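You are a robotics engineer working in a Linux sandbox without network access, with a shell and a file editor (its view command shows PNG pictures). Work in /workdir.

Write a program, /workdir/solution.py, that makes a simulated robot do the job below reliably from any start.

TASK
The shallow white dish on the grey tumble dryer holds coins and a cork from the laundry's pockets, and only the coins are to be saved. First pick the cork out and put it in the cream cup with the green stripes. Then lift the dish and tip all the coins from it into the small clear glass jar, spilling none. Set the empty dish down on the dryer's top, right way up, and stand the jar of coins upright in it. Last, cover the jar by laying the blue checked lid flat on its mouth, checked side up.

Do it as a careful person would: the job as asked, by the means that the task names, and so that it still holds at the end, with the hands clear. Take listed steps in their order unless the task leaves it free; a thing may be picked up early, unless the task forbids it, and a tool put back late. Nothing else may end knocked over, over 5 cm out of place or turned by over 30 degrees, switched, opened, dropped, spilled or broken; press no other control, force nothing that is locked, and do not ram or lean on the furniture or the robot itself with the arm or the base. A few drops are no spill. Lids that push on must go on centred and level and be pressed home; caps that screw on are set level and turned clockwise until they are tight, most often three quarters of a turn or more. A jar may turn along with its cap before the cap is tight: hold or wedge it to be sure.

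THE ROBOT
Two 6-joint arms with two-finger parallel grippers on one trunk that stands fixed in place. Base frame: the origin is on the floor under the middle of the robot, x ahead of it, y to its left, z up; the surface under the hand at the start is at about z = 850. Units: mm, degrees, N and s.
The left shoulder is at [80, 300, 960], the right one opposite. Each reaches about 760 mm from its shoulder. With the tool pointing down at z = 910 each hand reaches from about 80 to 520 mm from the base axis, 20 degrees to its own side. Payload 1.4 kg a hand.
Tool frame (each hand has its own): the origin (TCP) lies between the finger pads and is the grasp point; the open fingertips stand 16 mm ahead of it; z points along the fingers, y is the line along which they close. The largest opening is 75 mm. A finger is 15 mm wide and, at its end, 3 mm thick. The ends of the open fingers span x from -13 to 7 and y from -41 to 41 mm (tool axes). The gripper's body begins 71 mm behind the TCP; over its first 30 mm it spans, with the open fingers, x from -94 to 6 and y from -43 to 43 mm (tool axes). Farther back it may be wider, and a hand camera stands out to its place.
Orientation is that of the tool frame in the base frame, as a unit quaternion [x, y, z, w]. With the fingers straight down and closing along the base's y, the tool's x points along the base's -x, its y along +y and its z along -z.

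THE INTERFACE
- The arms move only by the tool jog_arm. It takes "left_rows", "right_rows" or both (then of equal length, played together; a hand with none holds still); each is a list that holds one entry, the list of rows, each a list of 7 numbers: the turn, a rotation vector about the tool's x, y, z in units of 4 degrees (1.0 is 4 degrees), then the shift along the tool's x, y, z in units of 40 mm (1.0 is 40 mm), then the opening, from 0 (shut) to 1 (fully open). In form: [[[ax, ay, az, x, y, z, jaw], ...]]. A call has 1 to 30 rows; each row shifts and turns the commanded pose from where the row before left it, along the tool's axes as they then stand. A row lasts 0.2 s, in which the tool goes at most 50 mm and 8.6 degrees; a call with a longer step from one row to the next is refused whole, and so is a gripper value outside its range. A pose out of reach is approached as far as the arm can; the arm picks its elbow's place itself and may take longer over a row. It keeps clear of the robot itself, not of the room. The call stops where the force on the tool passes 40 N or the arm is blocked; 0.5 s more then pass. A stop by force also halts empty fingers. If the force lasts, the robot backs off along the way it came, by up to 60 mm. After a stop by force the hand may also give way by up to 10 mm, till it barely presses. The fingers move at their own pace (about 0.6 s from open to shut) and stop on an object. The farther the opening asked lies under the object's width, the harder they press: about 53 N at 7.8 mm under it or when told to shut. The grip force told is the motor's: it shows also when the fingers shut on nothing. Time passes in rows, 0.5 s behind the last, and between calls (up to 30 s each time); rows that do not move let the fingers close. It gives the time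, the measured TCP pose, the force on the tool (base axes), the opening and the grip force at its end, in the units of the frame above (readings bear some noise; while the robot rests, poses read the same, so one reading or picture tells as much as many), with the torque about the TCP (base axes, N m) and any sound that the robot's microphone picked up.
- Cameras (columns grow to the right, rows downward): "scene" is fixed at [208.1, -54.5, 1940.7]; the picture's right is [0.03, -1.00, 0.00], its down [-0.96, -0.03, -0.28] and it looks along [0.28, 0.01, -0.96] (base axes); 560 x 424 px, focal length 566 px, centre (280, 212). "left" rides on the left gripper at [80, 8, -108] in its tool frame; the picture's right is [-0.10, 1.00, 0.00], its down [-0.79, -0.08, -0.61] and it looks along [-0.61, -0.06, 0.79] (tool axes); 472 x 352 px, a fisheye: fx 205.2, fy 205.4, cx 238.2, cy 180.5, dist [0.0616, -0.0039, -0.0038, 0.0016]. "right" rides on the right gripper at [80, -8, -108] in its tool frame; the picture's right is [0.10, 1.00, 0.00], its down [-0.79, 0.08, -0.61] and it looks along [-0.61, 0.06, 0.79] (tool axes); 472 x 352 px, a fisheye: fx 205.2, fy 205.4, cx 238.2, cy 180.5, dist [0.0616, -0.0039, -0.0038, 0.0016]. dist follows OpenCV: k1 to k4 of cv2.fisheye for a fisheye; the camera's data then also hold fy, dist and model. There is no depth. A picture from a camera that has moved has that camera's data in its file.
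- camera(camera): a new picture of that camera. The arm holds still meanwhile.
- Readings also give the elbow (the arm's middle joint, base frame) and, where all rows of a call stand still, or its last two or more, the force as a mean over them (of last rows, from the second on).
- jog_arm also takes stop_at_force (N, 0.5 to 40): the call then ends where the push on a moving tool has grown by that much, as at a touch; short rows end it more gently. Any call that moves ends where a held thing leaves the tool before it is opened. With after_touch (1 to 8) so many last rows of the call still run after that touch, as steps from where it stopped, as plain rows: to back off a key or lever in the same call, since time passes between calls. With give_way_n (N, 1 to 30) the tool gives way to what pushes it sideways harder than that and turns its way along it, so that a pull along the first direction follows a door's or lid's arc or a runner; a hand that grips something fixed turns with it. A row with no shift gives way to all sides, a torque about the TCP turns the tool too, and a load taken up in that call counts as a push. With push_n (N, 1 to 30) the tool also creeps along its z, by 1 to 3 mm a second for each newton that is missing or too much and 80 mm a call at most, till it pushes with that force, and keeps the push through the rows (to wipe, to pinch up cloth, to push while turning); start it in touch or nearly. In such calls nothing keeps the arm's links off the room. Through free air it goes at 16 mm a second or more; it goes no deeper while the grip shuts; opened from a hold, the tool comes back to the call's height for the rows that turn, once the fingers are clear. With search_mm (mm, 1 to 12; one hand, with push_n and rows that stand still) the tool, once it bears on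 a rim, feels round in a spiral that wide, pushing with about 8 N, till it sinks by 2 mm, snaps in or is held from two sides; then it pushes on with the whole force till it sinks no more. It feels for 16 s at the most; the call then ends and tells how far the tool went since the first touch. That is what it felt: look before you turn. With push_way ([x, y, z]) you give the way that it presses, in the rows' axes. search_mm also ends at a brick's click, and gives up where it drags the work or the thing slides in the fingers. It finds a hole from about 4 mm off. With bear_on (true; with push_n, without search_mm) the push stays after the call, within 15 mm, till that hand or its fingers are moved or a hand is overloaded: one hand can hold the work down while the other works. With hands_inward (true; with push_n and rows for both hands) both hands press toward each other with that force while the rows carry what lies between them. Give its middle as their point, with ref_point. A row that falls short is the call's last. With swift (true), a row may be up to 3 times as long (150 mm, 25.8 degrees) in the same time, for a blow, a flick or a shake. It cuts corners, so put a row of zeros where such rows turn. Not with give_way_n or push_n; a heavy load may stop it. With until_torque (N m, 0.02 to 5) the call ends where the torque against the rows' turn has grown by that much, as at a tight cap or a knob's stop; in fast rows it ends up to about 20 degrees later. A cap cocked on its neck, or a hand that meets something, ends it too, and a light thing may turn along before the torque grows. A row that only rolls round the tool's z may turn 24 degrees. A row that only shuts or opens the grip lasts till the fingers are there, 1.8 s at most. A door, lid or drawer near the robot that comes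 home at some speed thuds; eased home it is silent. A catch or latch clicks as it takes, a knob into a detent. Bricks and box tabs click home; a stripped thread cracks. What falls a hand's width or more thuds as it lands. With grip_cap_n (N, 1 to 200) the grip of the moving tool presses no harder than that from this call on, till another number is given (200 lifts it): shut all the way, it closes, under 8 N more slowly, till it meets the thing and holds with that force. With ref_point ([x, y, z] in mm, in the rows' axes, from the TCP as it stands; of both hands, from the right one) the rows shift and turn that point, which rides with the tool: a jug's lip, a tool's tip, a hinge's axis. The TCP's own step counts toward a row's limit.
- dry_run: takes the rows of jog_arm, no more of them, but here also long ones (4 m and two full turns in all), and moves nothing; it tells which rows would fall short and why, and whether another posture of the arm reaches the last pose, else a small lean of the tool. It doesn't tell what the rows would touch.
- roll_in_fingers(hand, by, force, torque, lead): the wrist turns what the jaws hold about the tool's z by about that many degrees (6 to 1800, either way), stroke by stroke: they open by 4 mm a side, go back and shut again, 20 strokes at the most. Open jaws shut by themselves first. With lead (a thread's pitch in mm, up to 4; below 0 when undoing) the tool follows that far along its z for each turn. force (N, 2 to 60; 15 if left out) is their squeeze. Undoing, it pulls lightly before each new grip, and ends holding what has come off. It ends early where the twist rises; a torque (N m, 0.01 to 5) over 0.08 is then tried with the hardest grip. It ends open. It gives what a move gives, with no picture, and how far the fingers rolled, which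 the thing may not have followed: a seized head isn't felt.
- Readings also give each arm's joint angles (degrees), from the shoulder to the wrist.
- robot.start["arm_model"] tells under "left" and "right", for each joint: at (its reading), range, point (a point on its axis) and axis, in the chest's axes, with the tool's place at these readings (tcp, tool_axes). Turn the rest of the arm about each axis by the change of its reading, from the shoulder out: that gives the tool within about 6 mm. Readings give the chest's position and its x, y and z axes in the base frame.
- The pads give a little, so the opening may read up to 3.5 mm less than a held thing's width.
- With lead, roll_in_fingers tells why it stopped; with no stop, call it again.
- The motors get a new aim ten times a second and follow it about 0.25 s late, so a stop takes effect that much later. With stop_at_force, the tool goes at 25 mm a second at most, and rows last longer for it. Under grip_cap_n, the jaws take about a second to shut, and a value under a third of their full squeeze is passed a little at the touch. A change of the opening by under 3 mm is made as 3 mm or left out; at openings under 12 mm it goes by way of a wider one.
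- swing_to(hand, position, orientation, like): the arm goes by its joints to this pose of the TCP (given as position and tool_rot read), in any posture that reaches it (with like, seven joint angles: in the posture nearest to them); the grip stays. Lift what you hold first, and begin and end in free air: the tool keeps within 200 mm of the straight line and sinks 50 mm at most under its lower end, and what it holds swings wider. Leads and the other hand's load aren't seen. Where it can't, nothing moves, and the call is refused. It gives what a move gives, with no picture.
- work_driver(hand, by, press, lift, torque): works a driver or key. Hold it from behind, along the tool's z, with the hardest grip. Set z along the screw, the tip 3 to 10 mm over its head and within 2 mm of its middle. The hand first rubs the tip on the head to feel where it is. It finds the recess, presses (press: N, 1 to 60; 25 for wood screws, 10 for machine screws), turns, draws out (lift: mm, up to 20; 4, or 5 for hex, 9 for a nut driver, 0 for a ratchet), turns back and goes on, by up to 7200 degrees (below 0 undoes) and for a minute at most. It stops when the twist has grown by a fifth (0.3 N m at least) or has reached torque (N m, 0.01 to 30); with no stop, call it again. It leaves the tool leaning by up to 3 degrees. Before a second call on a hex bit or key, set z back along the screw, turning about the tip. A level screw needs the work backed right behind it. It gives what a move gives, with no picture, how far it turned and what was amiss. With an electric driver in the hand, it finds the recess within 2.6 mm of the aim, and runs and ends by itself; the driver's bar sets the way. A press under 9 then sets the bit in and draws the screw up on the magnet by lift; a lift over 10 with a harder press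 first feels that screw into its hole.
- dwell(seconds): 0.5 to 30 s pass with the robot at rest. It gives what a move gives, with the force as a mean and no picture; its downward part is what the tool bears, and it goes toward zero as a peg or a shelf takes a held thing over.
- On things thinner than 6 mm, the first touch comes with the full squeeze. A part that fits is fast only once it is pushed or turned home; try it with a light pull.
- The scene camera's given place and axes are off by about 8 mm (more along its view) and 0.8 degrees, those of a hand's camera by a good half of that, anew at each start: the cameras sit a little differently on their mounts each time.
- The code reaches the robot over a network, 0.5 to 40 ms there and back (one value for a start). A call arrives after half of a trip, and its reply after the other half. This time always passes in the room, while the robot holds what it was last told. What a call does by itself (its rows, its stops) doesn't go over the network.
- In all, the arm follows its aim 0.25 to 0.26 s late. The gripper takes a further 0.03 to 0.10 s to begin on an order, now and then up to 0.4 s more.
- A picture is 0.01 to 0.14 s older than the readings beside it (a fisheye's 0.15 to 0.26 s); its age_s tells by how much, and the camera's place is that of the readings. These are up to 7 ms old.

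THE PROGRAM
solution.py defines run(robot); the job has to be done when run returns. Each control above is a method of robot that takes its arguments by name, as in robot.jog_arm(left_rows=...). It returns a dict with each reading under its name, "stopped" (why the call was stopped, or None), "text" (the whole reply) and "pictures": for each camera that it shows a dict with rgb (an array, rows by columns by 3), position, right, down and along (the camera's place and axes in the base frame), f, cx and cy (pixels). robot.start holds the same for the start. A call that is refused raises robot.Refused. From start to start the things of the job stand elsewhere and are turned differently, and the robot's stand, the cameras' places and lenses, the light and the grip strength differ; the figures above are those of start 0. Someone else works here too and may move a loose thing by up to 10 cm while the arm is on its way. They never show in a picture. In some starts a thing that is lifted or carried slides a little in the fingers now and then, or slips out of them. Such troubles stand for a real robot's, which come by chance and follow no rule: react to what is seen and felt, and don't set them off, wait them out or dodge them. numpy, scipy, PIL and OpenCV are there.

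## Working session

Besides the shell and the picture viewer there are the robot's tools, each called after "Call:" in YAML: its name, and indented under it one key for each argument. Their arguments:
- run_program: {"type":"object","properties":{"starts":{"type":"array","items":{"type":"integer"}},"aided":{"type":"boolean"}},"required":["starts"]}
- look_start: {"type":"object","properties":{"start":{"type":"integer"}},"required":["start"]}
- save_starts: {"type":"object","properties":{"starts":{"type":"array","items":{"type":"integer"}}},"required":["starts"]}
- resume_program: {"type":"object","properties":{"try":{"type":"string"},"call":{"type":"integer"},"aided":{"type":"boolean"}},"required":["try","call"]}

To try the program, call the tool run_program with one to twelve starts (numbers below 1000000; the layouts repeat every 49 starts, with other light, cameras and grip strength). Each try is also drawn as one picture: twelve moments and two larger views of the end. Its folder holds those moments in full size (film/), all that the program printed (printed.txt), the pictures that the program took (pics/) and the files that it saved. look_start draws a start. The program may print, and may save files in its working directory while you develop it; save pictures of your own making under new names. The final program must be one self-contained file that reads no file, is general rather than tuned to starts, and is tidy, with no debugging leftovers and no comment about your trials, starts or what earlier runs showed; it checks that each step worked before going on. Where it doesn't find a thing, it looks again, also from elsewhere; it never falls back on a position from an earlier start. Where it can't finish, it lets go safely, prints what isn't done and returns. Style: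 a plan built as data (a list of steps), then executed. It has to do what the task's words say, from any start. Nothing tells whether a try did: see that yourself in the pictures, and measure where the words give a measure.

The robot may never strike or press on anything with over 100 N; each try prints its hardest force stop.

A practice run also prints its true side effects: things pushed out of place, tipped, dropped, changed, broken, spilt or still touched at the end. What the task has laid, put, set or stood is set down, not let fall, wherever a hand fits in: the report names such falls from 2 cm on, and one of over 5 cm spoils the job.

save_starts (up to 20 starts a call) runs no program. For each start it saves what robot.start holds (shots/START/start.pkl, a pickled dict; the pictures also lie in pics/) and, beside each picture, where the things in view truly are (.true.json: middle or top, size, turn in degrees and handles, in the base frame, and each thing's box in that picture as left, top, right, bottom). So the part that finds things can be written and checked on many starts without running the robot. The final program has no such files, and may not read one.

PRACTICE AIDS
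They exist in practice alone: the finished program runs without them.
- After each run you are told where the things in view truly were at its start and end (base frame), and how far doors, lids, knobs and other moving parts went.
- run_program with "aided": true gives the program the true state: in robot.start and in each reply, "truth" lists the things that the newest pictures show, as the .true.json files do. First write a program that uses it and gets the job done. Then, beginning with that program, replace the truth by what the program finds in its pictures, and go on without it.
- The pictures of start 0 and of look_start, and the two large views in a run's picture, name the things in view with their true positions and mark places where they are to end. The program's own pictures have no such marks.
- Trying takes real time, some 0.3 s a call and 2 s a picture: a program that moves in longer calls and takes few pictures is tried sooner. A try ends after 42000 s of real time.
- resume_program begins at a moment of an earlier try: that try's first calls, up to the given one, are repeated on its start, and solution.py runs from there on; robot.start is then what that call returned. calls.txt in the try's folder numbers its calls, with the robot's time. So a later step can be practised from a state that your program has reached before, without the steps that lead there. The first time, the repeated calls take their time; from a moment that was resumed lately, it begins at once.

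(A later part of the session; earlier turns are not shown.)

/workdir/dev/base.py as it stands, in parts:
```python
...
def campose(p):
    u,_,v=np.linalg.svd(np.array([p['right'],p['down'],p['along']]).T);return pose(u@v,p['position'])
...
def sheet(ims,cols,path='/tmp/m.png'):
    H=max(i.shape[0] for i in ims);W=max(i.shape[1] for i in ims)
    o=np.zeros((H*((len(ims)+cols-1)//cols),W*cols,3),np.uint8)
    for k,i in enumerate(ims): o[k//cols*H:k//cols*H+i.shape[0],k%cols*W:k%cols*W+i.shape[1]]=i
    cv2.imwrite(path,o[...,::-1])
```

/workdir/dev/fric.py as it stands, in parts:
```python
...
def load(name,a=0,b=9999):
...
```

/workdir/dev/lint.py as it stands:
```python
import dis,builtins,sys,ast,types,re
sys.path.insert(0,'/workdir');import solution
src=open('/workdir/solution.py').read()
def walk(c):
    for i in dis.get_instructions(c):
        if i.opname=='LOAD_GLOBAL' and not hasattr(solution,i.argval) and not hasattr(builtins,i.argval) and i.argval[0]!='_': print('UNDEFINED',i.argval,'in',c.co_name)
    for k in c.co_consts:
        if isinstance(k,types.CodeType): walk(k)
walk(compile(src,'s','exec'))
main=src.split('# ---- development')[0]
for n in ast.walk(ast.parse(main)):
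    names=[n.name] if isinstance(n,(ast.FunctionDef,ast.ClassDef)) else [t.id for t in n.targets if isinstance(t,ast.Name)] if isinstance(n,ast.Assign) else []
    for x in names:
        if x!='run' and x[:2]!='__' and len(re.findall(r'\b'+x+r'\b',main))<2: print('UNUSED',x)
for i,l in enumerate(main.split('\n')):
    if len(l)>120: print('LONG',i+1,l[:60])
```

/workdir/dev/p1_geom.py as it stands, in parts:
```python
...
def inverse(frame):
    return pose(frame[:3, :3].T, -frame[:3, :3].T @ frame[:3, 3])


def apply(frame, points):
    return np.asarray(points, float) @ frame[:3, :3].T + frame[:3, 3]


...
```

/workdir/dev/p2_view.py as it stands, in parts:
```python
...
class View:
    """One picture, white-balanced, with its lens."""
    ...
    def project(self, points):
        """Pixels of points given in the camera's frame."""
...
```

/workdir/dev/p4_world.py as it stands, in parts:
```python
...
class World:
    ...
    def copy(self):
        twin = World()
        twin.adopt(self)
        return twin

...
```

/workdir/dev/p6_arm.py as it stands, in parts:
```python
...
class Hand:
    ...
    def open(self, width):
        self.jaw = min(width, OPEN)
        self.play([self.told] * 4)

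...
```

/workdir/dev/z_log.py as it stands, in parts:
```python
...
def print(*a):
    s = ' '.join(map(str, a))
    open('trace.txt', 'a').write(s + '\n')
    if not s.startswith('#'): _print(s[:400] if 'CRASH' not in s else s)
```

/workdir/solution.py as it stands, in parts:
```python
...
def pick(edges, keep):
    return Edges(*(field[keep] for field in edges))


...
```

Call:
run_program:
  starts: [40,41,42,43,44]

```text
start 40: the program ran to its end; ended at 304 s after 272 calls; force stops 0; side effects: none; picture: runs/051_start40/film.png
truly, at the start (base frame, mm): cork middle [533.0, -352.0, 878.0], turned -90.0 degrees; rinsed cider cup middle [770.0, -209.0, 879.0], turned -158.0 degrees; trinket dish middle [521.0, -370.0, 862.0], turned -90.0 degrees; yoghurt jar middle [460.0, -180.0, 884.0], turned 4.0 degrees; coin middle [515.0, -384.0, 863.0], turned -170.0 degrees; coin middle [537.0, -386.0, 861.0], turned -51.0 degrees; tumble dryer top top [685.0, -200.0, 850.0], turned -90.0 degrees; spare jam lid middle [539.0, -81.0, 855.0], turned 168.0 degrees; washing machine power button middle [404.0, 300.0, 760.0], slid to -0.0 (shut 0.0, open 2.0); washing machine start button middle [404.0, 195.0, 760.0], slid to -0.0 (shut 0.0, open 2.0); washing machine program dial middle [396.0, 455.0, 776.0], turned to 0.0 degrees (shut 0.0, open 315.0); guest towel middle [670.0, 450.0, 861.0], its own corners [[454.0, 576.0, 853.0], [455.0, 568.0, 859.0], [452.0, 563.0, 864.0], [470.0, 570.0, 870.0]], 26% lying open; tumble dryer power button middle [394.0, -350.0, 760.0], slid to -0.0 (shut 0.0, open 2.0); tumble dryer water tank middle [468.0, -12.0, 768.0], slid to 0.0 (shut 0.0, open 200.0); washing machine soap drawer middle [487.0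, 636.0, 770.0], slid to 0.0 (shut 0.0, open 200.0)
truly, at the end (base frame, mm): cork middle [781.0, -205.0, 865.0], turned -58.0 degrees; rinsed cider cup middle [770.0, -209.0, 879.0], turned -158.0 degrees; trinket dish middle [499.0, -331.0, 862.0], turned -84.0 degrees; yoghurt jar middle [499.0, -333.0, 892.0], turned -17.0 degrees; coin middle [508.0, -337.0, 863.0], turned -93.0 degrees; coin middle [496.0, -344.0, 872.0], turned -61.0 degrees; coin middle [502.0, -322.0, 865.0], turned 107.0 degrees; tumble dryer top top [685.0, -200.0, 850.0], turned -90.0 degrees; spare jam lid middle [499.0, -334.0, 931.0], turned 140.0 degrees; washing machine program dial middle [396.0, 455.0, 776.0], turned to 0.0 degrees (shut 0.0, open 315.0); tumble dryer start button middle [394.0, -455.0, 760.0], slid to -0.0 (shut 0.0, open 2.0); tumble dryer power button middle [394.0, -350.0, 760.0], slid to -0.0 (shut 0.0, open 2.0); washing machine soap drawer middle [487.0, 636.0, 770.0], slid to 0.0 (shut 0.0, open 200.0); washing machine power button middle [404.0, 300.0, 760.0], slid to -0.0 (shut 0.0, open 2.0); tumble dryer program dial middle [386.0, -195.0, 776.0], turned to 0.0 degrees (shut 0.0, open 315.0); guest towel middle [670.0, 450.0, 861.0], its own corners [[454.0, 576.0, 853.0], [455.0, 568.0, 859.0], [452.0, 563.0, 864.0], [470.0, 570.0, 870.0]], 26% lying open
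truly, parts that move: washing machine power button slides from 0 (shut) to 2 (open) mm: -0 at the start, -0 to -0 on the way, -0 at the end; washing machine start button slides from 0 (shut) to 2 (open) mm: -0 at the start, -0 to -0 on the way, -0 at the end; washing machine program dial turns from 0 (shut) to 315 (open) degrees: 0 at the start, 0 to 0 on the way, 0 at the end; tumble dryer power button slides from 0 (shut) to 2 (open) mm: -0 at the start, -0 to -0 on the way, -0 at the end; tumble dryer water tank slides from 0 (shut) to 200 (open) mm: 0 at the start, 0 to 0 on the way, 0 at the end; washing machine soap drawer slides from 0 (shut) to 200 (open) mm: 0 at the start, 0 to 0 on the way, 0 at the end; tumble dryer program dial turns from 0 (shut) to 315 (open) degrees: 0 at the start, 0 to 0 on the way, 0 at the end; tumble dryer start button slides from 0 (shut) to 2 (open) mm: -0 at the start, -0 to -0 on the way, -0 at the end
All steps are done.

start 41: the program ran to its end; ended at 294 s after 255 calls; force stops 0; side effects: none; picture: runs/051_start41/film.png
truly, at the start (base frame, mm): cork middle [637.0, -152.0, 878.0], turned -90.0 degrees; rinsed cider cup middle [767.0, -130.0, 879.0], turned 110.0 degrees; trinket dish middle [625.0, -170.0, 862.0], turned -90.0 degrees; yoghurt jar middle [472.0, -8.0, 884.0], turned -107.0 degrees; coin middle [619.0, -184.0, 863.0], turned -170.0 degrees; coin middle [641.0, -186.0, 861.0], turned -51.0 degrees; tumble dryer top top [585.0, 0.0, 850.0], turned -90.0 degrees; spare jam lid middle [531.0, 173.0, 855.0], turned -90.0 degrees; tumble dryer water tank middle [368.0, 188.0, 768.0], slid to 0.0 (shut 0.0, open 200.0); tumble dryer program dial middle [286.0, 5.0, 776.0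], turned to 0.0 degrees (shut 0.0, open 315.0); guest towel middle [570.0, 650.0, 861.0], its own corners [[354.0, 776.0, 853.0], [355.0, 768.0, 859.0], [352.0, 763.0, 864.0], [370.0, 770.0, 870.0]], 26% lying open
truly, at the end (base frame, mm): cork middle [766.0, -156.0, 876.0], turned -152.0 degrees; rinsed cider cup middle [767.0, -130.0, 879.0], turned 110.0 degrees; trinket dish middle [402.0, 118.0, 862.0], turned -35.0 degrees; yoghurt jar middle [402.0, 118.0, 892.0], turned -100.0 degrees; coin middle [412.0, 116.0, 865.0], turned -36.0 degrees; coin middle [390.0, 119.0, 870.0], turned -173.0 degrees; tumble dryer top top [585.0, 0.0, 850.0], turned -90.0 degrees; spare jam lid middle [402.0, 117.0, 931.0], turned -103.0 degrees; guest towel middle [570.0, 650.0, 861.0], its own corners [[354.0, 776.0, 853.0], [355.0, 768.0, 859.0], [352.0, 763.0, 864.0], [370.0, 770.0, 870.0]], 26% lying open; tumble dryer water tank middle [368.0, 188.0, 768.0], slid to 0.0 (shut 0.0, open 200.0)
truly, parts that move: tumble dryer water tank slides from 0 (shut) to 200 (open) mm: 0 at the start, 0 to 0 on the way, 0 at the end; tumble dryer program dial turns from 0 (shut) to 315 (open) degrees: 0 at the start, 0 to 0 on the way, 0 at the end; washing machine start button slides from 0 (shut) to 2 (open) mm: -0 at the start, -0 to -0 on the way, -0 at the end; washing machine power button slides from 0 (shut) to 2 (open) mm: -0 at the start, -0 to -0 on the way, -0 at the end; tumble dryer start button slides from 0 (shut) to 2 (open) mm: -0 at the start, -0 to -0 on the way, -0 at the end; tumble dryer power button slides from 0 (shut) to 2 (open) mm: -0 at the start, -0 to -0 on the way, -0 at the end; washing machine program dial turns from 0 (shut) to 315 (open)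 degrees: 0 at the start, 0 to 0 on the way, 0 at the end; washing machine soap drawer slides from 0 (shut) to 200 (open) mm: 0 at the start, 0 to 0 on the way, 0 at the end
All steps are done.

start 42: the program ran to its end; ended at 316 s after 269 calls; force stops 0; side effects: none; picture: runs/051_start42/film.png
truly, at the start (base frame, mm): cork middle [636.0, -52.0, 878.0], turned -90.0 degrees; rinsed cider cup middle [813.0, 157.0, 879.0], turned -88.0 degrees; trinket dish middle [624.0, -70.0, 862.0], turned -90.0 degrees; yoghurt jar middle [477.0, 98.0, 884.0], turned 105.0 degrees; coin middle [618.0, -84.0, 863.0], turned -170.0 degrees; coin middle [640.0, -86.0, 861.0], turned -51.0 degrees; tumble dryer top top [585.0, 100.0, 850.0], turned -90.0 degrees; spare jam lid middle [665.0, 281.0, 855.0], turned -47.0 degrees; tumble dryer water tank middle [368.0, 288.0, 768.0], slid to 0.0 (shut 0.0, open 200.0); tumble dryer program dial middle [286.0, 105.0, 776.0], turned to 0.0 degrees (shut 0.0, open 315.0); washing machine start button middle [304.0, 495.0, 760.0], slid to -0.0 (shut 0.0, open 2.0); washing machine power button middle [304.0, 600.0, 760.0], slid to -0.0 (shut 0.0, open 2.0); plug middle [829.0, -430.0, 873.0], turned -90.0 degrees
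truly, at the end (base frame, mm): cork middle [823.0, 162.0, 874.0], turned -56.0 degrees; rinsed cider cup middle [813.0, 157.0, 879.0], turned -88.0 degrees; trinket dish middle [391.0, 218.0, 862.0], turned -56.0 degrees; yoghurt jar middle [390.0, 217.0, 892.0], turned 116.0 degrees; coin middle [386.0, 223.0, 863.0], turned -58.0 degrees; coin middle [399.0, 212.0, 867.0], turned -22.0 degrees; coin middle [400.0, 216.0, 865.0], turned 3.0 degrees; tumble dryer top top [585.0, 100.0, 850.0], turned -90.0 degrees; spare jam lid middle [390.0, 220.0, 931.0], turned -61.0 degrees; tumble dryer water tank middle [368.0, 288.0, 768.0], slid to 0.0 (shut 0.0, open 200.0); guest towel middle [570.0, 750.0, 861.0], its own corners [[354.0, 876.0, 853.0], [355.0, 868.0, 859.0], [352.0, 863.0, 864.0], [370.0, 870.0, 870.0]], 26% lying open
truly, parts that move: tumble dryer water tank slides from 0 (shut) to 200 (open) mm: 0 at the start, 0 to 0 on the way, 0 at the end; tumble dryer program dial turns from 0 (shut) to 315 (open) degrees: 0 at the start, 0 to 0 on the way, 0 at the end; washing machine start button slides from 0 (shut) to 2 (open) mm: -0 at the start, -0 to -0 on the way, -0 at the end; washing machine power button slides from 0 (shut) to 2 (open) mm: -0 at the start, -0 to -0 on the way, -0 at the end; tumble dryer start button slides from 0 (shut) to 2 (open) mm: -0 at the start, -0 to -0 on the way, -0 at the end; tumble dryer power button slides from 0 (shut) to 2 (open) mm: -0 at the start, -0 to -0 on the way, -0 at the end; tumble dryer door turns from 0 (shut) to 130 (open) degrees: 0 at the start, 0 to 0 on the way, 0 at the end
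All steps are done.

start 43: the program ran to its end; ended at 325 s after 280 calls; force stops 0; side effects: none; picture: runs/051_start43/film.png
truly, at the start (base frame, mm): cork middle [507.0, -152.0, 878.0], turned -90.0 degrees; rinsed cider cup middle [708.0, 72.0, 879.0], turned -151.0 degrees; trinket dish middle [495.0, -170.0, 862.0], turned -90.0 degrees; yoghurt jar middle [452.0, 59.0, 884.0], turned -142.0 degrees; coin middle [489.0, -184.0, 863.0], turned -170.0 degrees; coin middle [511.0, -186.0, 861.0], turned -51.0 degrees; tumble dryer top top [635.0, 0.0, 850.0], turned -90.0 degrees; spare jam lid middle [562.0, 235.0, 855.0], turned 161.0 degrees; tumble dryer start button middle [344.0, -255.0, 760.0], slid to -0.0 (shut 0.0, open 2.0); tumble dryer water tank middle [418.0, 188.0, 768.0], slid to 0.0 (shut 0.0, open 200.0); washing machine start button middle [354.0, 395.0, 760.0], slid to -0.0 (shut 0.0, open 2.0); tumble dryer power button middle [344.0, -150.0, 760.0], slid to -0.0 (shut 0.0, open 2.0); washing machine power button middle [354.0, 500.0, 760.0], slid to -0.0 (shut 0.0, open 2.0); tumble dryer program dial middle [336.0, 5.0, 776.0], turned to 0.0 degrees (shut 0.0, open 315.0); washing machine program dial middle [346.0, 655.0, 776.0], turned to 0.0 degrees (shut 0.0, open 315.0); guest towel middle [620.0, 650.0, 861.0], its own corners [[404.0, 776.0, 853.0], [405.0, 768.0, 859.0], [402.0, 763.0, 864.0], [420.0, 770.0, 870.0]], 26% lying open
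truly, at the end (base frame, mm): cork middle [735.0, 73.0, 877.0], turned -23.0 degrees; rinsed cider cup middle [708.0, 72.0, 879.0], turned -151.0 degrees; trinket dish middle [447.0, -108.0, 862.0], turned -68.0 degrees; yoghurt jar middle [449.0, -110.0, 892.0], turned -159.0 degrees; coin middle [451.0, -107.0, 863.0], turned -99.0 degrees; coin middle [459.0, -113.0, 866.0], turned -29.0 degrees; coin middle [441.0, -112.0, 865.0], turned 133.0 degrees; tumble dryer top top [635.0, 0.0, 850.0], turned -90.0 degrees; spare jam lid middle [449.0, -109.0, 931.0], turned 121.0 degrees; tumble dryer start button middle [344.0, -255.0, 760.0], slid to -0.0 (shut 0.0, open 2.0); tumble dryer water tank middle [418.0, 188.0, 768.0], slid to 0.0 (shut 0.0, open 200.0)
truly, parts that move: tumble dryer start button slides from 0 (shut) to 2 (open) mm: -0 at the start, -0 to -0 on the way, -0 at the end; tumble dryer water tank slides from 0 (shut) to 200 (open) mm: 0 at the start, 0 to 0 on the way, 0 at the end; washing machine start button slides from 0 (shut) to 2 (open) mm: -0 at the start, -0 to -0 on the way, -0 at the end; tumble dryer power button slides from 0 (shut) to 2 (open) mm: -0 at the start, -0 to -0 on the way, -0 at the end; washing machine power button slides from 0 (shut) to 2 (open) mm: -0 at the start, -0 to -0 on the way, -0 at the end; tumble dryer program dial turns from 0 (shut) to 315 (open) degrees: 0 at the start, 0 to 0 on the way, 0 at the end; washing machine program dial turns from 0 (shut) to 315 (open) degrees: 0 at the start, 0 to 0 on the way, 0 at the end; washing machine soap drawer slides from 0 (shut) to 200 (open) mm: 0 at the start, 0 to 0 on the way, 0 at the end
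All steps are done.

start 44: the program ran to its end; ended at 290 s after 261 calls; force stops 0; side effects: none; picture: runs/051_start44/film.png
truly, at the start (base frame, mm): cork middle [515.0, -352.0, 878.0], turned -90.0 degrees; rinsed cider cup middle [726.0, -245.0, 879.0], turned -150.0 degrees; trinket dish middle [503.0, -370.0, 862.0], turned -90.0 degrees; yoghurt jar middle [437.0, -148.0, 884.0], turned -65.0 degrees; coin middle [497.0, -384.0, 863.0], turned -170.0 degrees; coin middle [519.0, -386.0, 861.0], turned -51.0 degrees; tumble dryer top top [685.0, -200.0, 850.0], turned -90.0 degrees; spare jam lid middle [551.0, -18.0, 855.0], turned -141.0 degrees; washing machine power button middle [404.0, 300.0, 760.0], slid to -0.0 (shut 0.0, open 2.0); washing machine start button middle [404.0, 195.0, 760.0], slid to -0.0 (shut 0.0, open 2.0); washing machine program dial middle [396.0, 455.0, 776.0], turned to 0.0 degrees (shut 0.0, open 315.0); guest towel middle [670.0, 450.0, 861.0], its own corners [[454.0, 576.0, 853.0], [455.0, 568.0, 859.0], [452.0, 563.0, 864.0], [470.0, 570.0, 870.0]], 26% lying open; tumble dryer power button middle [394.0, -350.0, 760.0], slid to -0.0 (shut 0.0, open 2.0); tumble dryer water tank middle [468.0, -12.0, 768.0], slid to 0.0 (shut 0.0, open 200.0); washing machine soap drawer middle [487.0, 636.0, 770.0], slid to 0.0 (shut 0.0, open 200.0)
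truly, at the end (base frame, mm): cork middle [742.0, -237.0, 874.0], turned -146.0 degrees; rinsed cider cup middle [726.0, -245.0, 879.0], turned -150.0 degrees; trinket dish middle [513.0, -284.0, 862.0], turned -79.0 degrees; yoghurt jar middle [512.0, -284.0, 892.0], turned -85.0 degrees; coin middle [510.0, -291.0, 863.0], turned -137.0 degrees; coin middle [517.0, -291.0, 867.0], turned -72.0 degrees; coin middle [516.0, -283.0, 865.0], turned 134.0 degrees; tumble dryer top top [685.0, -200.0, 850.0], turned -90.0 degrees; spare jam lid middle [513.0, -286.0, 931.0], turned -169.0 degrees; washing machine program dial middle [396.0, 455.0, 776.0], turned to 0.0 degrees (shut 0.0, open 315.0); tumble dryer start button middle [394.0, -455.0, 760.0], slid to -0.0 (shut 0.0, open 2.0); tumble dryer power button middle [394.0, -350.0, 760.0], slid to -0.0 (shut 0.0, open 2.0); washing machine soap drawer middle [487.0, 636.0, 770.0], slid to 0.0 (shut 0.0, open 200.0); washing machine power button middle [404.0, 300.0, 760.0], slid to -0.0 (shut 0.0, open 2.0); tumble dryer program dial middle [386.0, -195.0, 776.0], turned to 0.0 degrees (shut 0.0, open 315.0); guest towel middle [670.0, 450.0, 861.0], its own corners [[454.0, 576.0, 853.0], [455.0, 568.0, 859.0], [452.0, 563.0, 864.0], [470.0, 570.0, 870.0]], 26% lying open
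truly, parts that move: washing machine power button slides from 0 (shut) to 2 (open) mm: -0 at the start, -0 to -0 on the way, -0 at the end; washing machine start button slides from 0 (shut) to 2 (open) mm: -0 at the start, -0 to -0 on the way, -0 at the end; washing machine program dial turns from 0 (shut) to 315 (open) degrees: 0 at the start, 0 to 0 on the way, 0 at the end; tumble dryer power button slides from 0 (shut) to 2 (open) mm: -0 at the start, -0 to -0 on the way, -0 at the end; tumble dryer water tank slides from 0 (shut) to 200 (open) mm: 0 at the start, 0 to 0 on the way, 0 at the end; washing machine soap drawer slides from 0 (shut) to 200 (open) mm: 0 at the start, 0 to 0 on the way, 0 at the end; tumble dryer program dial turns from 0 (shut) to 315 (open) degrees: 0 at the start, 0 to 0 on the way, 0 at the end; tumble dryer start button slides from 0 (shut) to 2 (open) mm: -0 at the start, -0 to -0 on the way, -0 at the end
All steps are done.
```

Call:
run_program:
  starts: [45,46,47,48,83]

```text
start 45: the program ran to its end; ended at 312 s after 265 calls; force stops 0; side effects: none; picture: runs/052_start45/film.png
truly, at the start (base frame, mm): cork middle [562.0, -151.0, 878.0], turned -90.0 degrees; rinsed cider cup middle [729.0, 41.0, 879.0], turned -36.0 degrees; trinket dish middle [550.0, -169.0, 862.0], turned -90.0 degrees; yoghurt jar middle [500.0, 28.0, 884.0], turned 66.0 degrees; coin middle [544.0, -183.0, 863.0], turned -170.0 degrees; coin middle [566.0, -185.0, 861.0], turned -51.0 degrees; tumble dryer top top [635.0, -50.0, 850.0], turned -90.0 degrees; spare jam lid middle [543.0, 199.0, 855.0], turned -53.0 degrees; tumble dryer start button middle [344.0, -305.0, 760.0], slid to -0.0 (shut 0.0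, open 2.0); washing machine start button middle [354.0, 345.0, 760.0], slid to -0.0 (shut 0.0, open 2.0); tumble dryer power button middle [344.0, -200.0, 760.0], slid to -0.0 (shut 0.0, open 2.0); washing machine power button middle [354.0, 450.0, 760.0], slid to -0.0 (shut 0.0, open 2.0); tumble dryer water tank middle [418.0, 138.0, 768.0], slid to 0.0 (shut 0.0, open 200.0); tumble dryer program dial middle [336.0, -45.0, 776.0], turned to 0.0 degrees (shut 0.0, open 315.0); washing machine program dial middle [346.0, 605.0, 776.0], turned to 0.0 degrees (shut 0.0, open 315.0); guest towel middle [620.0, 600.0, 861.0], its own corners [[404.0, 726.0, 853.0], [405.0, 718.0, 859.0], [402.0, 713.0, 864.0], [420.0, 720.0, 870.0]], 26% lying open
truly, at the end (base frame, mm): cork middle [705.0, 40.0, 876.0], turned -123.0 degrees; rinsed cider cup middle [729.0, 41.0, 879.0], turned -36.0 degrees; trinket dish middle [441.0, -129.0, 862.0], turned -80.0 degrees; yoghurt jar middle [441.0, -130.0, 892.0], turned 54.0 degrees; coin middle [439.0, -119.0, 863.0], turned 36.0 degrees; coin middle [449.0, -139.0, 871.0], turned 152.0 degrees; coin middle [437.0, -121.0, 865.0], turned -99.0 degrees; tumble dryer top top [635.0, -50.0, 850.0], turned -90.0 degrees; spare jam lid middle [442.0, -132.0, 931.0], turned -87.0 degrees; tumble dryer start button middle [344.0, -305.0, 760.0], slid to -0.0 (shut 0.0, open 2.0); guest towel middle [620.0, 600.0, 861.0], its own corners [[404.0, 726.0, 853.0], [405.0, 718.0, 859.0], [402.0, 713.0, 864.0], [420.0, 720.0, 870.0]], 26% lying open
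truly, parts that move: tumble dryer start button slides from 0 (shut) to 2 (open) mm: -0 at the start, -0 to -0 on the way, -0 at the end; washing machine start button slides from 0 (shut) to 2 (open) mm: -0 at the start, -0 to -0 on the way, -0 at the end; tumble dryer power button slides from 0 (shut) to 2 (open) mm: -0 at the start, -0 to -0 on the way, -0 at the end; washing machine power button slides from 0 (shut) to 2 (open) mm: -0 at the start, -0 to -0 on the way, -0 at the end; tumble dryer water tank slides from 0 (shut) to 200 (open) mm: 0 at the start, 0 to 0 on the way, 0 at the end; tumble dryer program dial turns from 0 (shut) to 315 (open) degrees: 0 at the start, 0 to 0 on the way, 0 at the end; washing machine program dial turns from 0 (shut) to 315 (open) degrees: 0 at the start, 0 to 0 on the way, 0 at the end; washing machine soap drawer slides from 0 (shut) to 200 (open) mm: 0 at the start, 0 to 0 on the way, 0 at the end
All steps are done.

start 46: the program ran to its end; ended at 299 s after 253 calls; force stops 0; side effects: none; picture: runs/052_start46/film.png
truly, at the start (base frame, mm): cork middle [635.0, -102.0, 878.0], turned -90.0 degrees; rinsed cider cup middle [700.0, 54.0, 879.0], turned -73.0 degrees; trinket dish middle [623.0, -120.0, 862.0], turned -90.0 degrees; yoghurt jar middle [518.0, -57.0, 884.0], turned 76.0 degrees; coin middle [617.0, -134.0, 863.0], turned -170.0 degrees; coin middle [639.0, -136.0, 861.0], turned -51.0 degrees; tumble dryer top top [585.0, 50.0, 850.0], turned -90.0 degrees; spare jam lid middle [535.0, 197.0, 855.0], turned -65.0 degrees; tumble dryer water tank middle [368.0, 238.0, 768.0], slid to 0.0 (shut 0.0, open 200.0); tumble dryer program dial middle [286.0, 55.0, 776.0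], turned to 0.0 degrees (shut 0.0, open 315.0); guest towel middle [570.0, 700.0, 861.0], its own corners [[354.0, 826.0, 853.0], [355.0, 818.0, 859.0], [352.0, 813.0, 864.0], [370.0, 820.0, 870.0]], 26% lying open
truly, at the end (base frame, mm): cork middle [683.0, 63.0, 874.0], turned -96.0 degrees; rinsed cider cup middle [700.0, 54.0, 879.0], turned -73.0 degrees; trinket dish middle [427.0, 66.0, 862.0], turned -88.0 degrees; yoghurt jar middle [427.0, 66.0, 892.0], turned 93.0 degrees; coin middle [421.0, 70.0, 863.0], turned -108.0 degrees; coin middle [425.0, 59.0, 867.0], turned -66.0 degrees; tumble dryer top top [585.0, 50.0, 850.0], turned -90.0 degrees; spare jam lid middle [427.0, 65.0, 931.0], turned -84.0 degrees; guest towel middle [570.0, 700.0, 861.0], its own corners [[354.0, 826.0, 853.0], [355.0, 818.0, 859.0], [352.0, 813.0, 864.0], [370.0, 820.0, 870.0]], 26% lying open; tumble dryer water tank middle [368.0, 238.0, 768.0], slid to 0.0 (shut 0.0, open 200.0)
truly, parts that move: tumble dryer water tank slides from 0 (shut) to 200 (open) mm: 0 at the start, 0 to 0 on the way, 0 at the end; tumble dryer program dial turns from 0 (shut) to 315 (open) degrees: 0 at the start, 0 to 0 on the way, 0 at the end; washing machine start button slides from 0 (shut) to 2 (open) mm: -0 at the start, -0 to -0 on the way, -0 at the end; washing machine power button slides from 0 (shut) to 2 (open) mm: -0 at the start, -0 to -0 on the way, -0 at the end; tumble dryer start button slides from 0 (shut) to 2 (open) mm: -0 at the start, -0 to -0 on the way, -0 at the end; tumble dryer power button slides from 0 (shut) to 2 (open) mm: -0 at the start, -0 to -0 on the way, -0 at the end; washing machine program dial turns from 0 (shut) to 315 (open) degrees: 0 at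 the start, 0 to 0 on the way, 0 at the end; washing machine soap drawer slides from 0 (shut) to 200 (open) mm: 0 at the start, 0 to 0 on the way, 0 at the end
All steps are done.

start 47: the program ran to its end; ended at 330 s after 278 calls; force stops 0; side effects: none; picture: runs/052_start47/film.png
truly, at the start (base frame, mm): cork middle [530.0, -352.0, 878.0], turned -90.0 degrees; rinsed cider cup middle [644.0, -84.0, 879.0], turned 76.0 degrees; trinket dish middle [518.0, -370.0, 862.0], turned -90.0 degrees; yoghurt jar middle [450.0, -208.0, 884.0], turned -80.0 degrees; coin middle [512.0, -384.0, 863.0], turned -170.0 degrees; coin middle [534.0, -386.0, 861.0], turned -51.0 degrees; tumble dryer top top [685.0, -200.0, 850.0], turned -90.0 degrees; spare jam lid middle [474.0, 2.0, 855.0], turned 148.0 degrees; washing machine power button middle [404.0, 300.0, 760.0], slid to -0.0 (shut 0.0, open 2.0); washing machine start button middle [404.0, 195.0, 760.0], slid to -0.0 (shut 0.0, open 2.0); washing machine program dial middle [396.0, 455.0, 776.0], turned to 0.0 degrees (shut 0.0, open 315.0); guest towel middle [670.0, 450.0, 861.0], its own corners [[454.0, 576.0, 853.0], [455.0, 568.0, 859.0], [452.0, 563.0, 864.0], [470.0, 570.0, 870.0]], 26% lying open; tumble dryer power button middle [394.0, -350.0, 760.0], slid to -0.0 (shut 0.0, open 2.0); tumble dryer water tank middle [468.0, -12.0, 768.0], slid to 0.0 (shut 0.0, open 200.0); washing machine soap drawer middle [487.0, 636.0, 770.0], slid to 0.0 (shut 0.0, open 200.0)
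truly, at the end (base frame, mm): cork middle [657.0, -90.0, 877.0], turned -137.0 degrees; rinsed cider cup middle [644.0, -84.0, 879.0], turned 76.0 degrees; trinket dish middle [492.0, -359.0, 862.0], turned -93.0 degrees; yoghurt jar middle [492.0, -359.0, 892.0], turned -103.0 degrees; coin middle [492.0, -358.0, 863.0], turned 41.0 degrees; coin middle [497.0, -368.0, 865.0], turned -111.0 degrees; coin middle [476.0, -366.0, 874.0], turned 123.0 degrees; tumble dryer top top [685.0, -200.0, 850.0], turned -90.0 degrees; spare jam lid middle [493.0, -361.0, 931.0], turned 104.0 degrees; washing machine program dial middle [396.0, 455.0, 776.0], turned to 0.0 degrees (shut 0.0, open 315.0); tumble dryer start button middle [394.0, -455.0, 760.0], slid to -0.0 (shut 0.0, open 2.0); tumble dryer power button middle [394.0, -350.0, 760.0], slid to -0.0 (shut 0.0, open 2.0); washing machine soap drawer middle [487.0, 636.0, 770.0], slid to 0.0 (shut 0.0, open 200.0); washing machine power button middle [404.0, 300.0, 760.0], slid to -0.0 (shut 0.0, open 2.0); guest towel middle [670.0, 450.0, 861.0], its own corners [[454.0, 576.0, 853.0], [455.0, 568.0, 859.0], [452.0, 563.0, 864.0], [470.0, 570.0, 870.0]], 26% lying open; tumble dryer program dial middle [386.0, -195.0, 776.0], turned to 0.0 degrees (shut 0.0, open 315.0)
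truly, parts that move: washing machine power button slides from 0 (shut) to 2 (open) mm: -0 at the start, -0 to -0 on the way, -0 at the end; washing machine start button slides from 0 (shut) to 2 (open) mm: -0 at the start, -0 to -0 on the way, -0 at the end; washing machine program dial turns from 0 (shut) to 315 (open) degrees: 0 at the start, 0 to 0 on the way, 0 at the end; tumble dryer power button slides from 0 (shut) to 2 (open) mm: -0 at the start, -0 to -0 on the way, -0 at the end; tumble dryer water tank slides from 0 (shut) to 200 (open) mm: 0 at the start, 0 to 0 on the way, 0 at the end; washing machine soap drawer slides from 0 (shut) to 200 (open) mm: 0 at the start, 0 to 0 on the way, 0 at the end; tumble dryer program dial turns from 0 (shut) to 315 (open) degrees: 0 at the start, 0 to 0 on the way, 0 at the end; tumble dryer start button slides from 0 (shut) to 2 (open) mm: -0 at the start, -0 to -0 on the way, -0 at the end
Setback: the jar slipped out of the fingers.
All steps are done.

start 48: the program ran to its end; ended at 295 s after 281 calls; force stops 0; side effects: none; picture: runs/052_start48/film.png
truly, at the start (base frame, mm): cork middle [470.0, 48.0, 878.0], turned -90.0 degrees; rinsed cider cup middle [618.0, 147.0, 879.0], turned -63.0 degrees; trinket dish middle [458.0, 30.0, 862.0], turned -90.0 degrees; yoghurt jar middle [352.0, 249.0, 884.0], turned -139.0 degrees; coin middle [452.0, 16.0, 863.0], turned -170.0 degrees; coin middle [474.0, 14.0, 861.0], turned -51.0 degrees; coin middle [452.0, 15.0, 860.0], turned -90.0 degrees; tumble dryer top top [585.0, 200.0, 850.0], turned -90.0 degrees; spare jam lid middle [535.0, 321.0, 855.0], turned 166.0 degrees; tumble dryer water tank middle [368.0, 388.0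, 768.0], slid to 0.0 (shut 0.0, open 200.0); tumble dryer program dial middle [286.0, 205.0, 776.0], turned to 0.0 degrees (shut 0.0, open 315.0); plug middle [829.0, -330.0, 873.0], turned -90.0 degrees
truly, at the end (base frame, mm): cork middle [615.0, 160.0, 874.0], turned -136.0 degrees; rinsed cider cup middle [618.0, 147.0, 879.0], turned -63.0 degrees; trinket dish middle [418.0, 100.0, 862.0], turned -83.0 degrees; yoghurt jar middle [416.0, 99.0, 892.0], turned -158.0 degrees; coin middle [409.0, 92.0, 866.0], turned -14.0 degrees; coin middle [423.0, 100.0, 865.0], turned -19.0 degrees; tumble dryer top top [585.0, 200.0, 850.0], turned -90.0 degrees; spare jam lid middle [417.0, 97.0, 931.0], turned 134.0 degrees; tumble dryer water tank middle [368.0, 388.0, 768.0], slid to 0.0 (shut 0.0, open 200.0); tumble dryer program dial middle [286.0, 205.0, 776.0], turned to 0.0 degrees (shut 0.0, open 315.0)
truly, parts that move: tumble dryer water tank slides from 0 (shut) to 200 (open) mm: 0 at the start, 0 to 0 on the way, 0 at the end; tumble dryer program dial turns from 0 (shut) to 315 (open) degrees: 0 at the start, 0 to 0 on the way, 0 at the end; tumble dryer start button slides from 0 (shut) to 2 (open) mm: -0 at the start, -0 to -0 on the way, -0 at the end; tumble dryer power button slides from 0 (shut) to 2 (open) mm: -0 at the start, -0 to -0 on the way, -0 at the end; washing machine start button slides from 0 (shut) to 2 (open) mm: -0 at the start, -0 to -0 on the way, -0 at the end; washing machine program dial turns from 0 (shut) to 315 (open) degrees: 0 at the start, 0 to 0 on the way, 0 at the end; washing machine power button slides from 0 (shut) to 2 (open) mm: -0 at the start, -0 to -0 on the way, -0 at the end
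All steps are done.

start 83: the program ran to its end; ended at 351 s after 301 calls; force stops 0; side effects: none; picture: runs/052_start83/film.png
truly, at the start (base frame, mm): cork middle [639.0, -202.0, 878.0], turned -90.0 degrees; rinsed cider cup middle [699.0, -52.0, 879.0], turned -73.0 degrees; trinket dish middle [627.0, -220.0, 862.0], turned -90.0 degrees; yoghurt jar middle [565.0, -68.0, 884.0], turned -9.0 degrees; coin middle [621.0, -234.0, 863.0], turned -170.0 degrees; coin middle [643.0, -236.0, 861.0], turned -51.0 degrees; tumble dryer top top [585.0, -50.0, 850.0], turned -90.0 degrees; spare jam lid middle [638.0, 76.0, 855.0], turned 75.0 degrees; washing machine start button middle [304.0, 345.0, 760.0], slid to -0.0 (shut 0.0, open 2.0); tumble dryer water tank middle [368.0, 138.0, 768.0], slid to 0.0 (shut 0.0, open 200.0); washing machine power button middle [304.0, 450.0, 760.0], slid to -0.0 (shut 0.0, open 2.0); tumble dryer program dial middle [286.0, -45.0, 776.0], turned to 0.0 degrees (shut 0.0, open 315.0); washing machine program dial middle [296.0, 605.0, 776.0], turned to 0.0 degrees (shut 0.0, open 315.0); guest towel middle [570.0, 600.0, 861.0], its own corners [[354.0, 726.0, 853.0], [355.0, 718.0, 859.0], [352.0, 713.0, 864.0], [370.0, 720.0, 870.0]], 26% lying open
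truly, at the end (base frame, mm): cork middle [707.0, -44.0, 874.0], turned -107.0 degrees; rinsed cider cup middle [699.0, -52.0, 879.0], turned -73.0 degrees; trinket dish middle [449.0, 42.0, 862.0], turned -66.0 degrees; yoghurt jar middle [449.0, 41.0, 892.0], turned 8.0 degrees; coin middle [444.0, 49.0, 863.0], turned -110.0 degrees; coin middle [455.0, 41.0, 867.0], turned -92.0 degrees; coin middle [452.0, 50.0, 865.0], turned -120.0 degrees; tumble dryer top top [585.0, -50.0, 850.0], turned -90.0 degrees; spare jam lid middle [450.0, 37.0, 931.0], turned 74.0 degrees; guest towel middle [570.0, 600.0, 861.0], its own corners [[354.0, 726.0, 853.0], [355.0, 718.0, 859.0], [352.0, 713.0, 864.0], [370.0, 720.0, 870.0]], 26% lying open
truly, parts that move: washing machine start button slides from 0 (shut) to 2 (open) mm: -0 at the start, -0 to -0 on the way, -0 at the end; tumble dryer water tank slides from 0 (shut) to 200 (open) mm: 0 at the start, 0 to 0 on the way, 0 at the end; washing machine power button slides from 0 (shut) to 2 (open) mm: -0 at the start, -0 to -0 on the way, -0 at the end; tumble dryer program dial turns from 0 (shut) to 315 (open) degrees: 0 at the start, 0 to 0 on the way, 0 at the end; washing machine program dial turns from 0 (shut) to 315 (open) degrees: 0 at the start, 0 to 0 on the way, 0 at the end; tumble dryer start button slides from 0 (shut) to 2 (open) mm: -0 at the start, -0 to -0 on the way, -0 at the end; tumble dryer power button slides from 0 (shut) to 2 (open) mm: -0 at the start, -0 to -0 on the way, -0 at the end; washing machine soap drawer slides from 0 (shut) to 200 (open) mm: 0 at the start, 0 to 0 on the way, 0 at the end
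Setback: the lid is not where it was.
All steps are done.
```

```bash
cd /workdir && cat dev/ends.py; ls runs/052_start47/pics | tail -3; ls runs/052_start47/film; for r in 051_start41 052_start46 052_start47 052_start48; do echo $r; grep -i -c "thud" runs/$r/calls.txt; done; sed -n 1,3p runs/052_start47/calls.txt | cut -c1-200
```

```text
exec(open('/workdir/dev/base.py').read())
np.set_printoptions(suppress=True,linewidth=200)
for r in sorted(x for p in sys.argv[1:] for x in glob.glob(f'/workdir/runs/{p}*')):
    start,L=pickle.load(open(r+'/log.pkl','rb'));o=r[14:]
    K=[e for e in L if e['kind']=='look' and e['truth']]
    if not K: continue
    for name,onto in(('jar','dish'),('lid','jar')):
        H=[e for e in K if name in e['loads']]
        if not H: continue
        h=HANDS[H[-1]['loads'].index(name)];R=turn([0,0,heading(H[-1]['after']['local'][h][:3,2])])
        o+=f' | {name}'
        last={}
        for e in K:
            last.update(truth(e['truth']))
            if any(e is x for x in (H[-1],)):
                w=World();w.__dict__.update(e['after'])
                o+=f" est {((w.at(name)-w.at(onto))@R).round()} true {((last[name]-last[onto])@R).round()}"
        o+=f" end {((last[name]-last[onto])@R).round()} p{np.degrees(np.arcsin(-H[-1]['after']['local'][h][2,2])):.0f}"
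    print(o.replace('.',''))
297_right.png
300_scene.json
300_scene.png
00_0s.png
01_35s.png
02_70s.png
03_100s.png
04_127s.png
05_162s.png
06_214s.png
07_226s.png
08_266s.png
09_289s.png
10_314s.png
11_330s.png
051_start41
0
052_start46
0
052_start47
0
052_start48
0
1 1.4 s jog_arm
2 2.1 s jog_arm
3 4.3 s jog_arm
```

```bash
cd /workdir && python3 - <<'E'
import glob,cv2,numpy as np
ims=[]
for r in ('051_start41','052_start46','052_start47','052_start48'):
    s=sorted(glob.glob(f'runs/{r}/pics/*_scene.png'))[-1]
    h=sorted(glob.glob(f'runs/{r}/pics/*_left.png')+glob.glob(f'runs/{r}/pics/*_right.png'))[-1]
    a=cv2.imread(s)[:360]; b=cv2.imread(h); b=cv2.resize(b[40:220,100:380],(560,360),interpolation=cv2.INTER_CUBIC)
    cv2.putText(a,r,(5,20),0,.7,(0,0,255),2); ims.append(np.vstack([a,b]))
cv2.imwrite('/tmp/m.png',np.hstack(ims))
E
```

```text
(no output)
```

View /tmp/m.png

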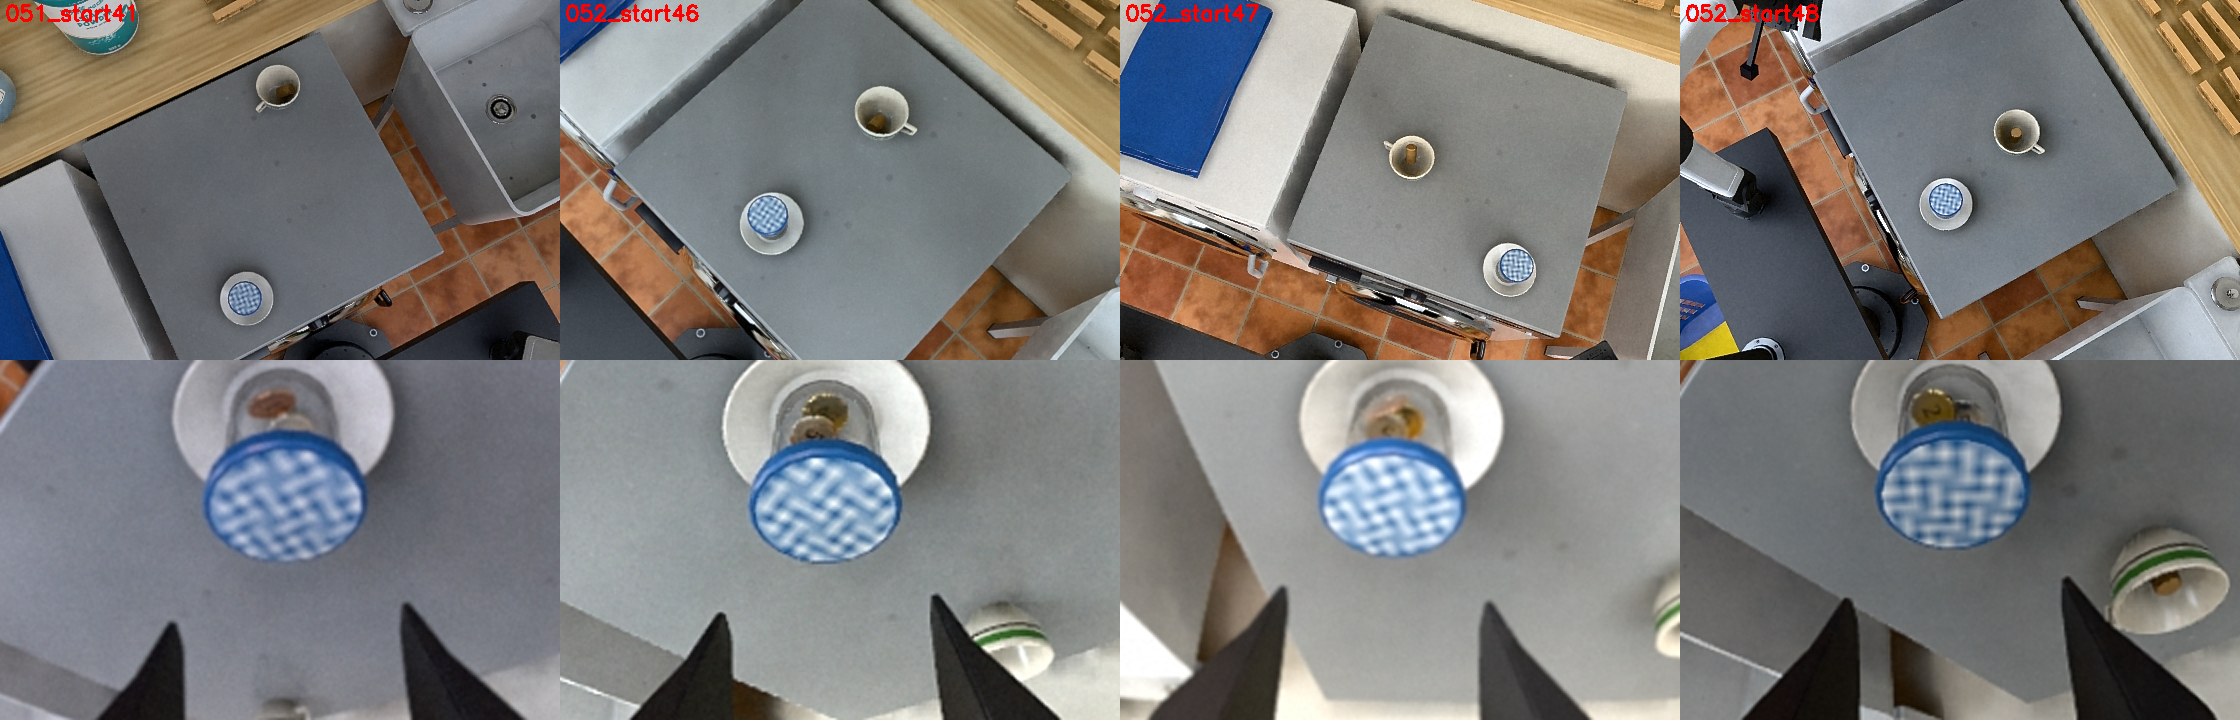

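View /workdir/runs/052_start47/film.png

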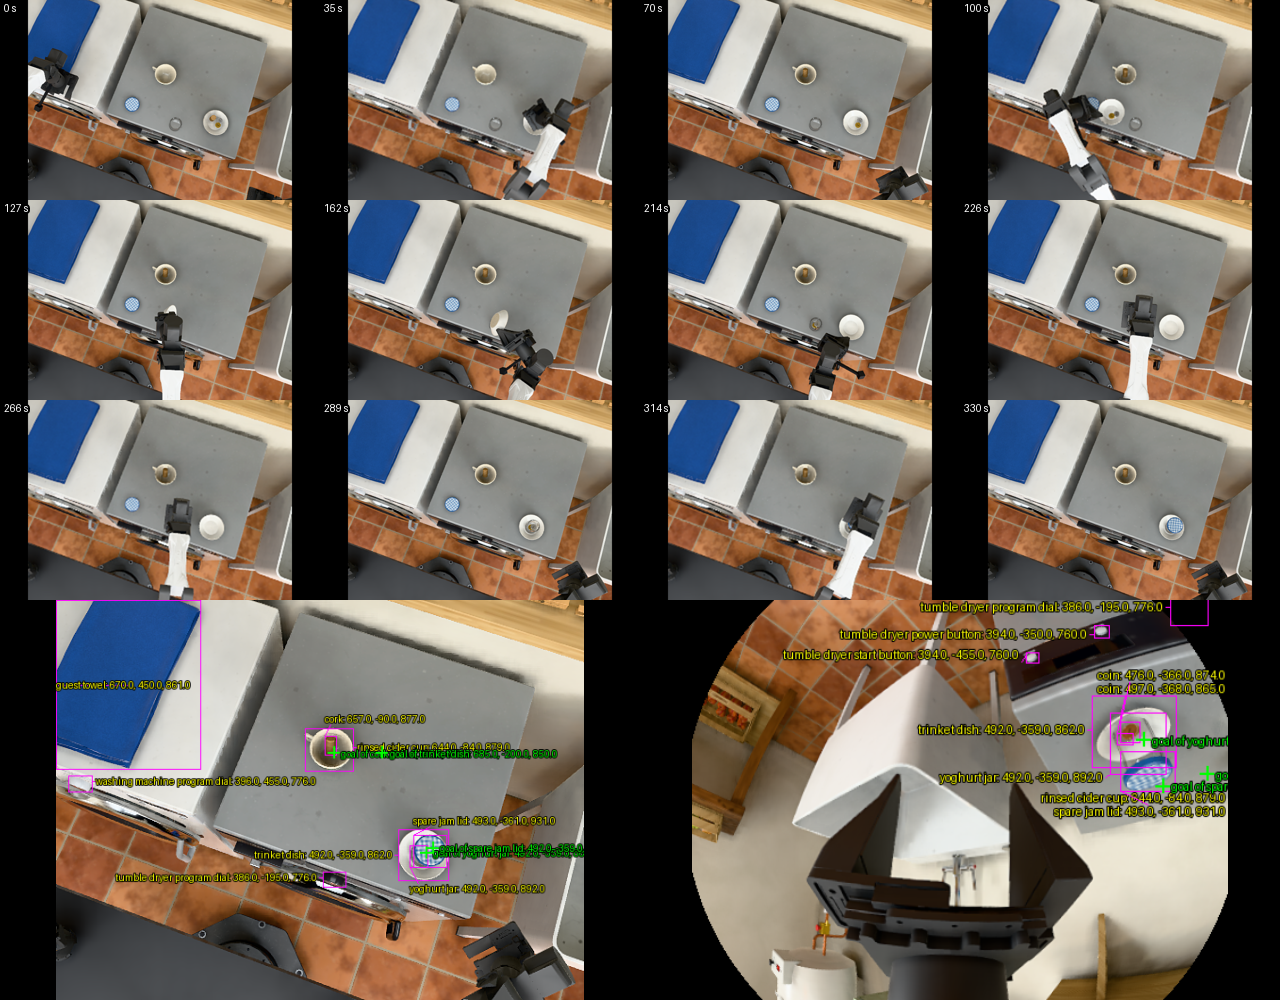

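```bash
cd /workdir && cat > /tmp/t.py <<'E'
exec(open('/workdir/dev/base.py').read())
ims=[]
for r,j0,j1 in (('051_start41',(472,-8,856),(402,118,864)),('052_start46',(518,-57,856),(427,66,864)),('052_start48',(352,249,856),(416,99,864))):
    fs=sorted(glob.glob(f'runs/{r}/pics/*_left.png')+glob.glob(f'runs/{r}/pics/*_right.png'))[-22:]
    c=[]
    for f in fs:
        p=json.load(open(f[:-3]+'json')); rgb=cv2.imread(f)[...,::-1].copy(); p['rgb']=rgb
        v=View('left eye',p)
        for j in (j0,j1):
            q=apply(inverse(campose(p)),np.array([j],float)); u=v.project(q)[0]
            if q[0,2]<20 or not(50<u[0]<420 and 20<u[1]<300): continue
            x0,y0=int(u[0])-45,max(0,int(u[1])-45); w=rgb[y0:y0+90,x0:x0+90].astype(float)
            m=(w[...,0]>1.7*w[...,2])&(w[...,0]>70)
            if 40<m.sum()<1800:
                cy,cx=np.array(ndimage.center_of_mass(m)).astype(int)+(y0,x0); cy=max(cy,32)
                c.append((m.sum(),cv2.resize(rgb[cy-32:cy+32,cx-32:cx+32],(256,256),interpolation=cv2.INTER_CUBIC)))
    c=[x[1] for x in sorted(c,key=lambda x:-x[0])[:7]]; ims+=c+[np.zeros((256,256,3),np.uint8)]*(7-len(c))
sheet(ims,7)
E
python3 /tmp/t.py
```

```text
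(no output)
```

View /tmp/m.png

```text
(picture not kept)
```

```bash
cd /workdir && cmp solution.py dev/final_v4.txt && echo same && python3 dev/lint.py; grep -n -i -E "truth|pickle|[^._]open\(|trial|debug|start [0-9]|runs/" solution.py; python3 - <<'E'
import glob,cv2,numpy as np
fs=sorted(glob.glob('runs/052_start83/pics/*_scene.png')); prev=None; pick=[]
for f in fs:
    a=cv2.imread(f).astype(int); m=((a[...,0]>a[...,2]+35)&(a[...,0]>110)).astype(np.uint8)
    n,l,s,c=cv2.connectedComponentsWithStats(cv2.morphologyEx(m,cv2.MORPH_CLOSE,np.ones((7,7),np.uint8)))
    k=[i for i in range(1,n) if 450<s[i,4]<1800 and 0.75<s[i,2]/s[i,3]<1.33]
    if k:
        p=c[k[0]]
        if prev and np.linalg.norm(p-prev[1])>4: print(prev[0][-13:],prev[1].round(),f[-13:],p.round()); pick+=[prev[0],f]
        prev=f,p
cv2.imwrite('/tmp/m.png',np.hstack([cv2.imread(f) for f in pick[:2]]))
E
```

```text
same
920:    def open(self, width):
266_scene.png [188. 183.] 324_scene.png [244. 262.]
```

View /tmp/m.png

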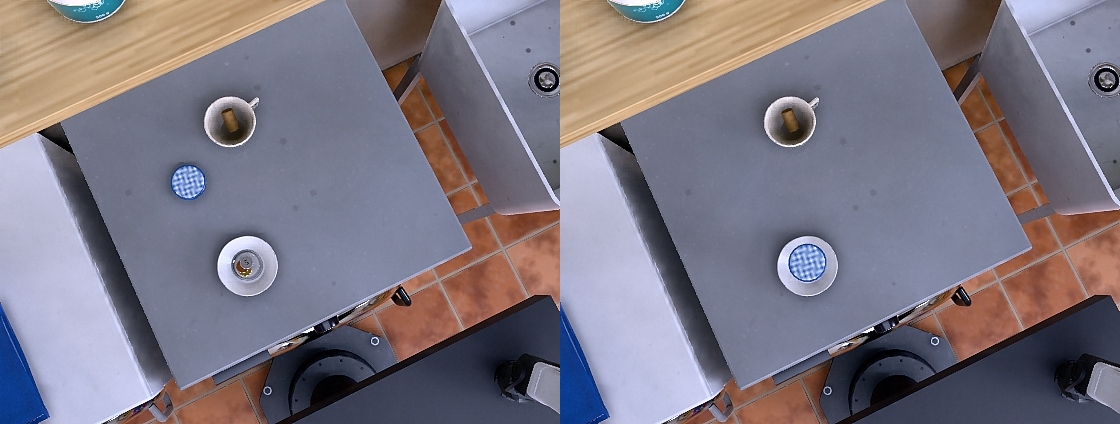

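```bash
cd /workdir && python3 - <<'E'
import glob,cv2,numpy as np
fs=[f for f in sorted(glob.glob('runs/052_start83/pics/*.png')) if 266<int(f.split('/')[-1][:3])][:8]
ims=[]
for f in fs:
    a=cv2.resize(cv2.imread(f),(440,330)); cv2.putText(a,f.split('/')[-1],(5,20),0,.7,(0,0,255),2); ims.append(a)
cv2.imwrite('/tmp/m.png',np.vstack([np.hstack(ims[:4]),np.hstack(ims[4:])]))
E
```

```text
(no output)
```

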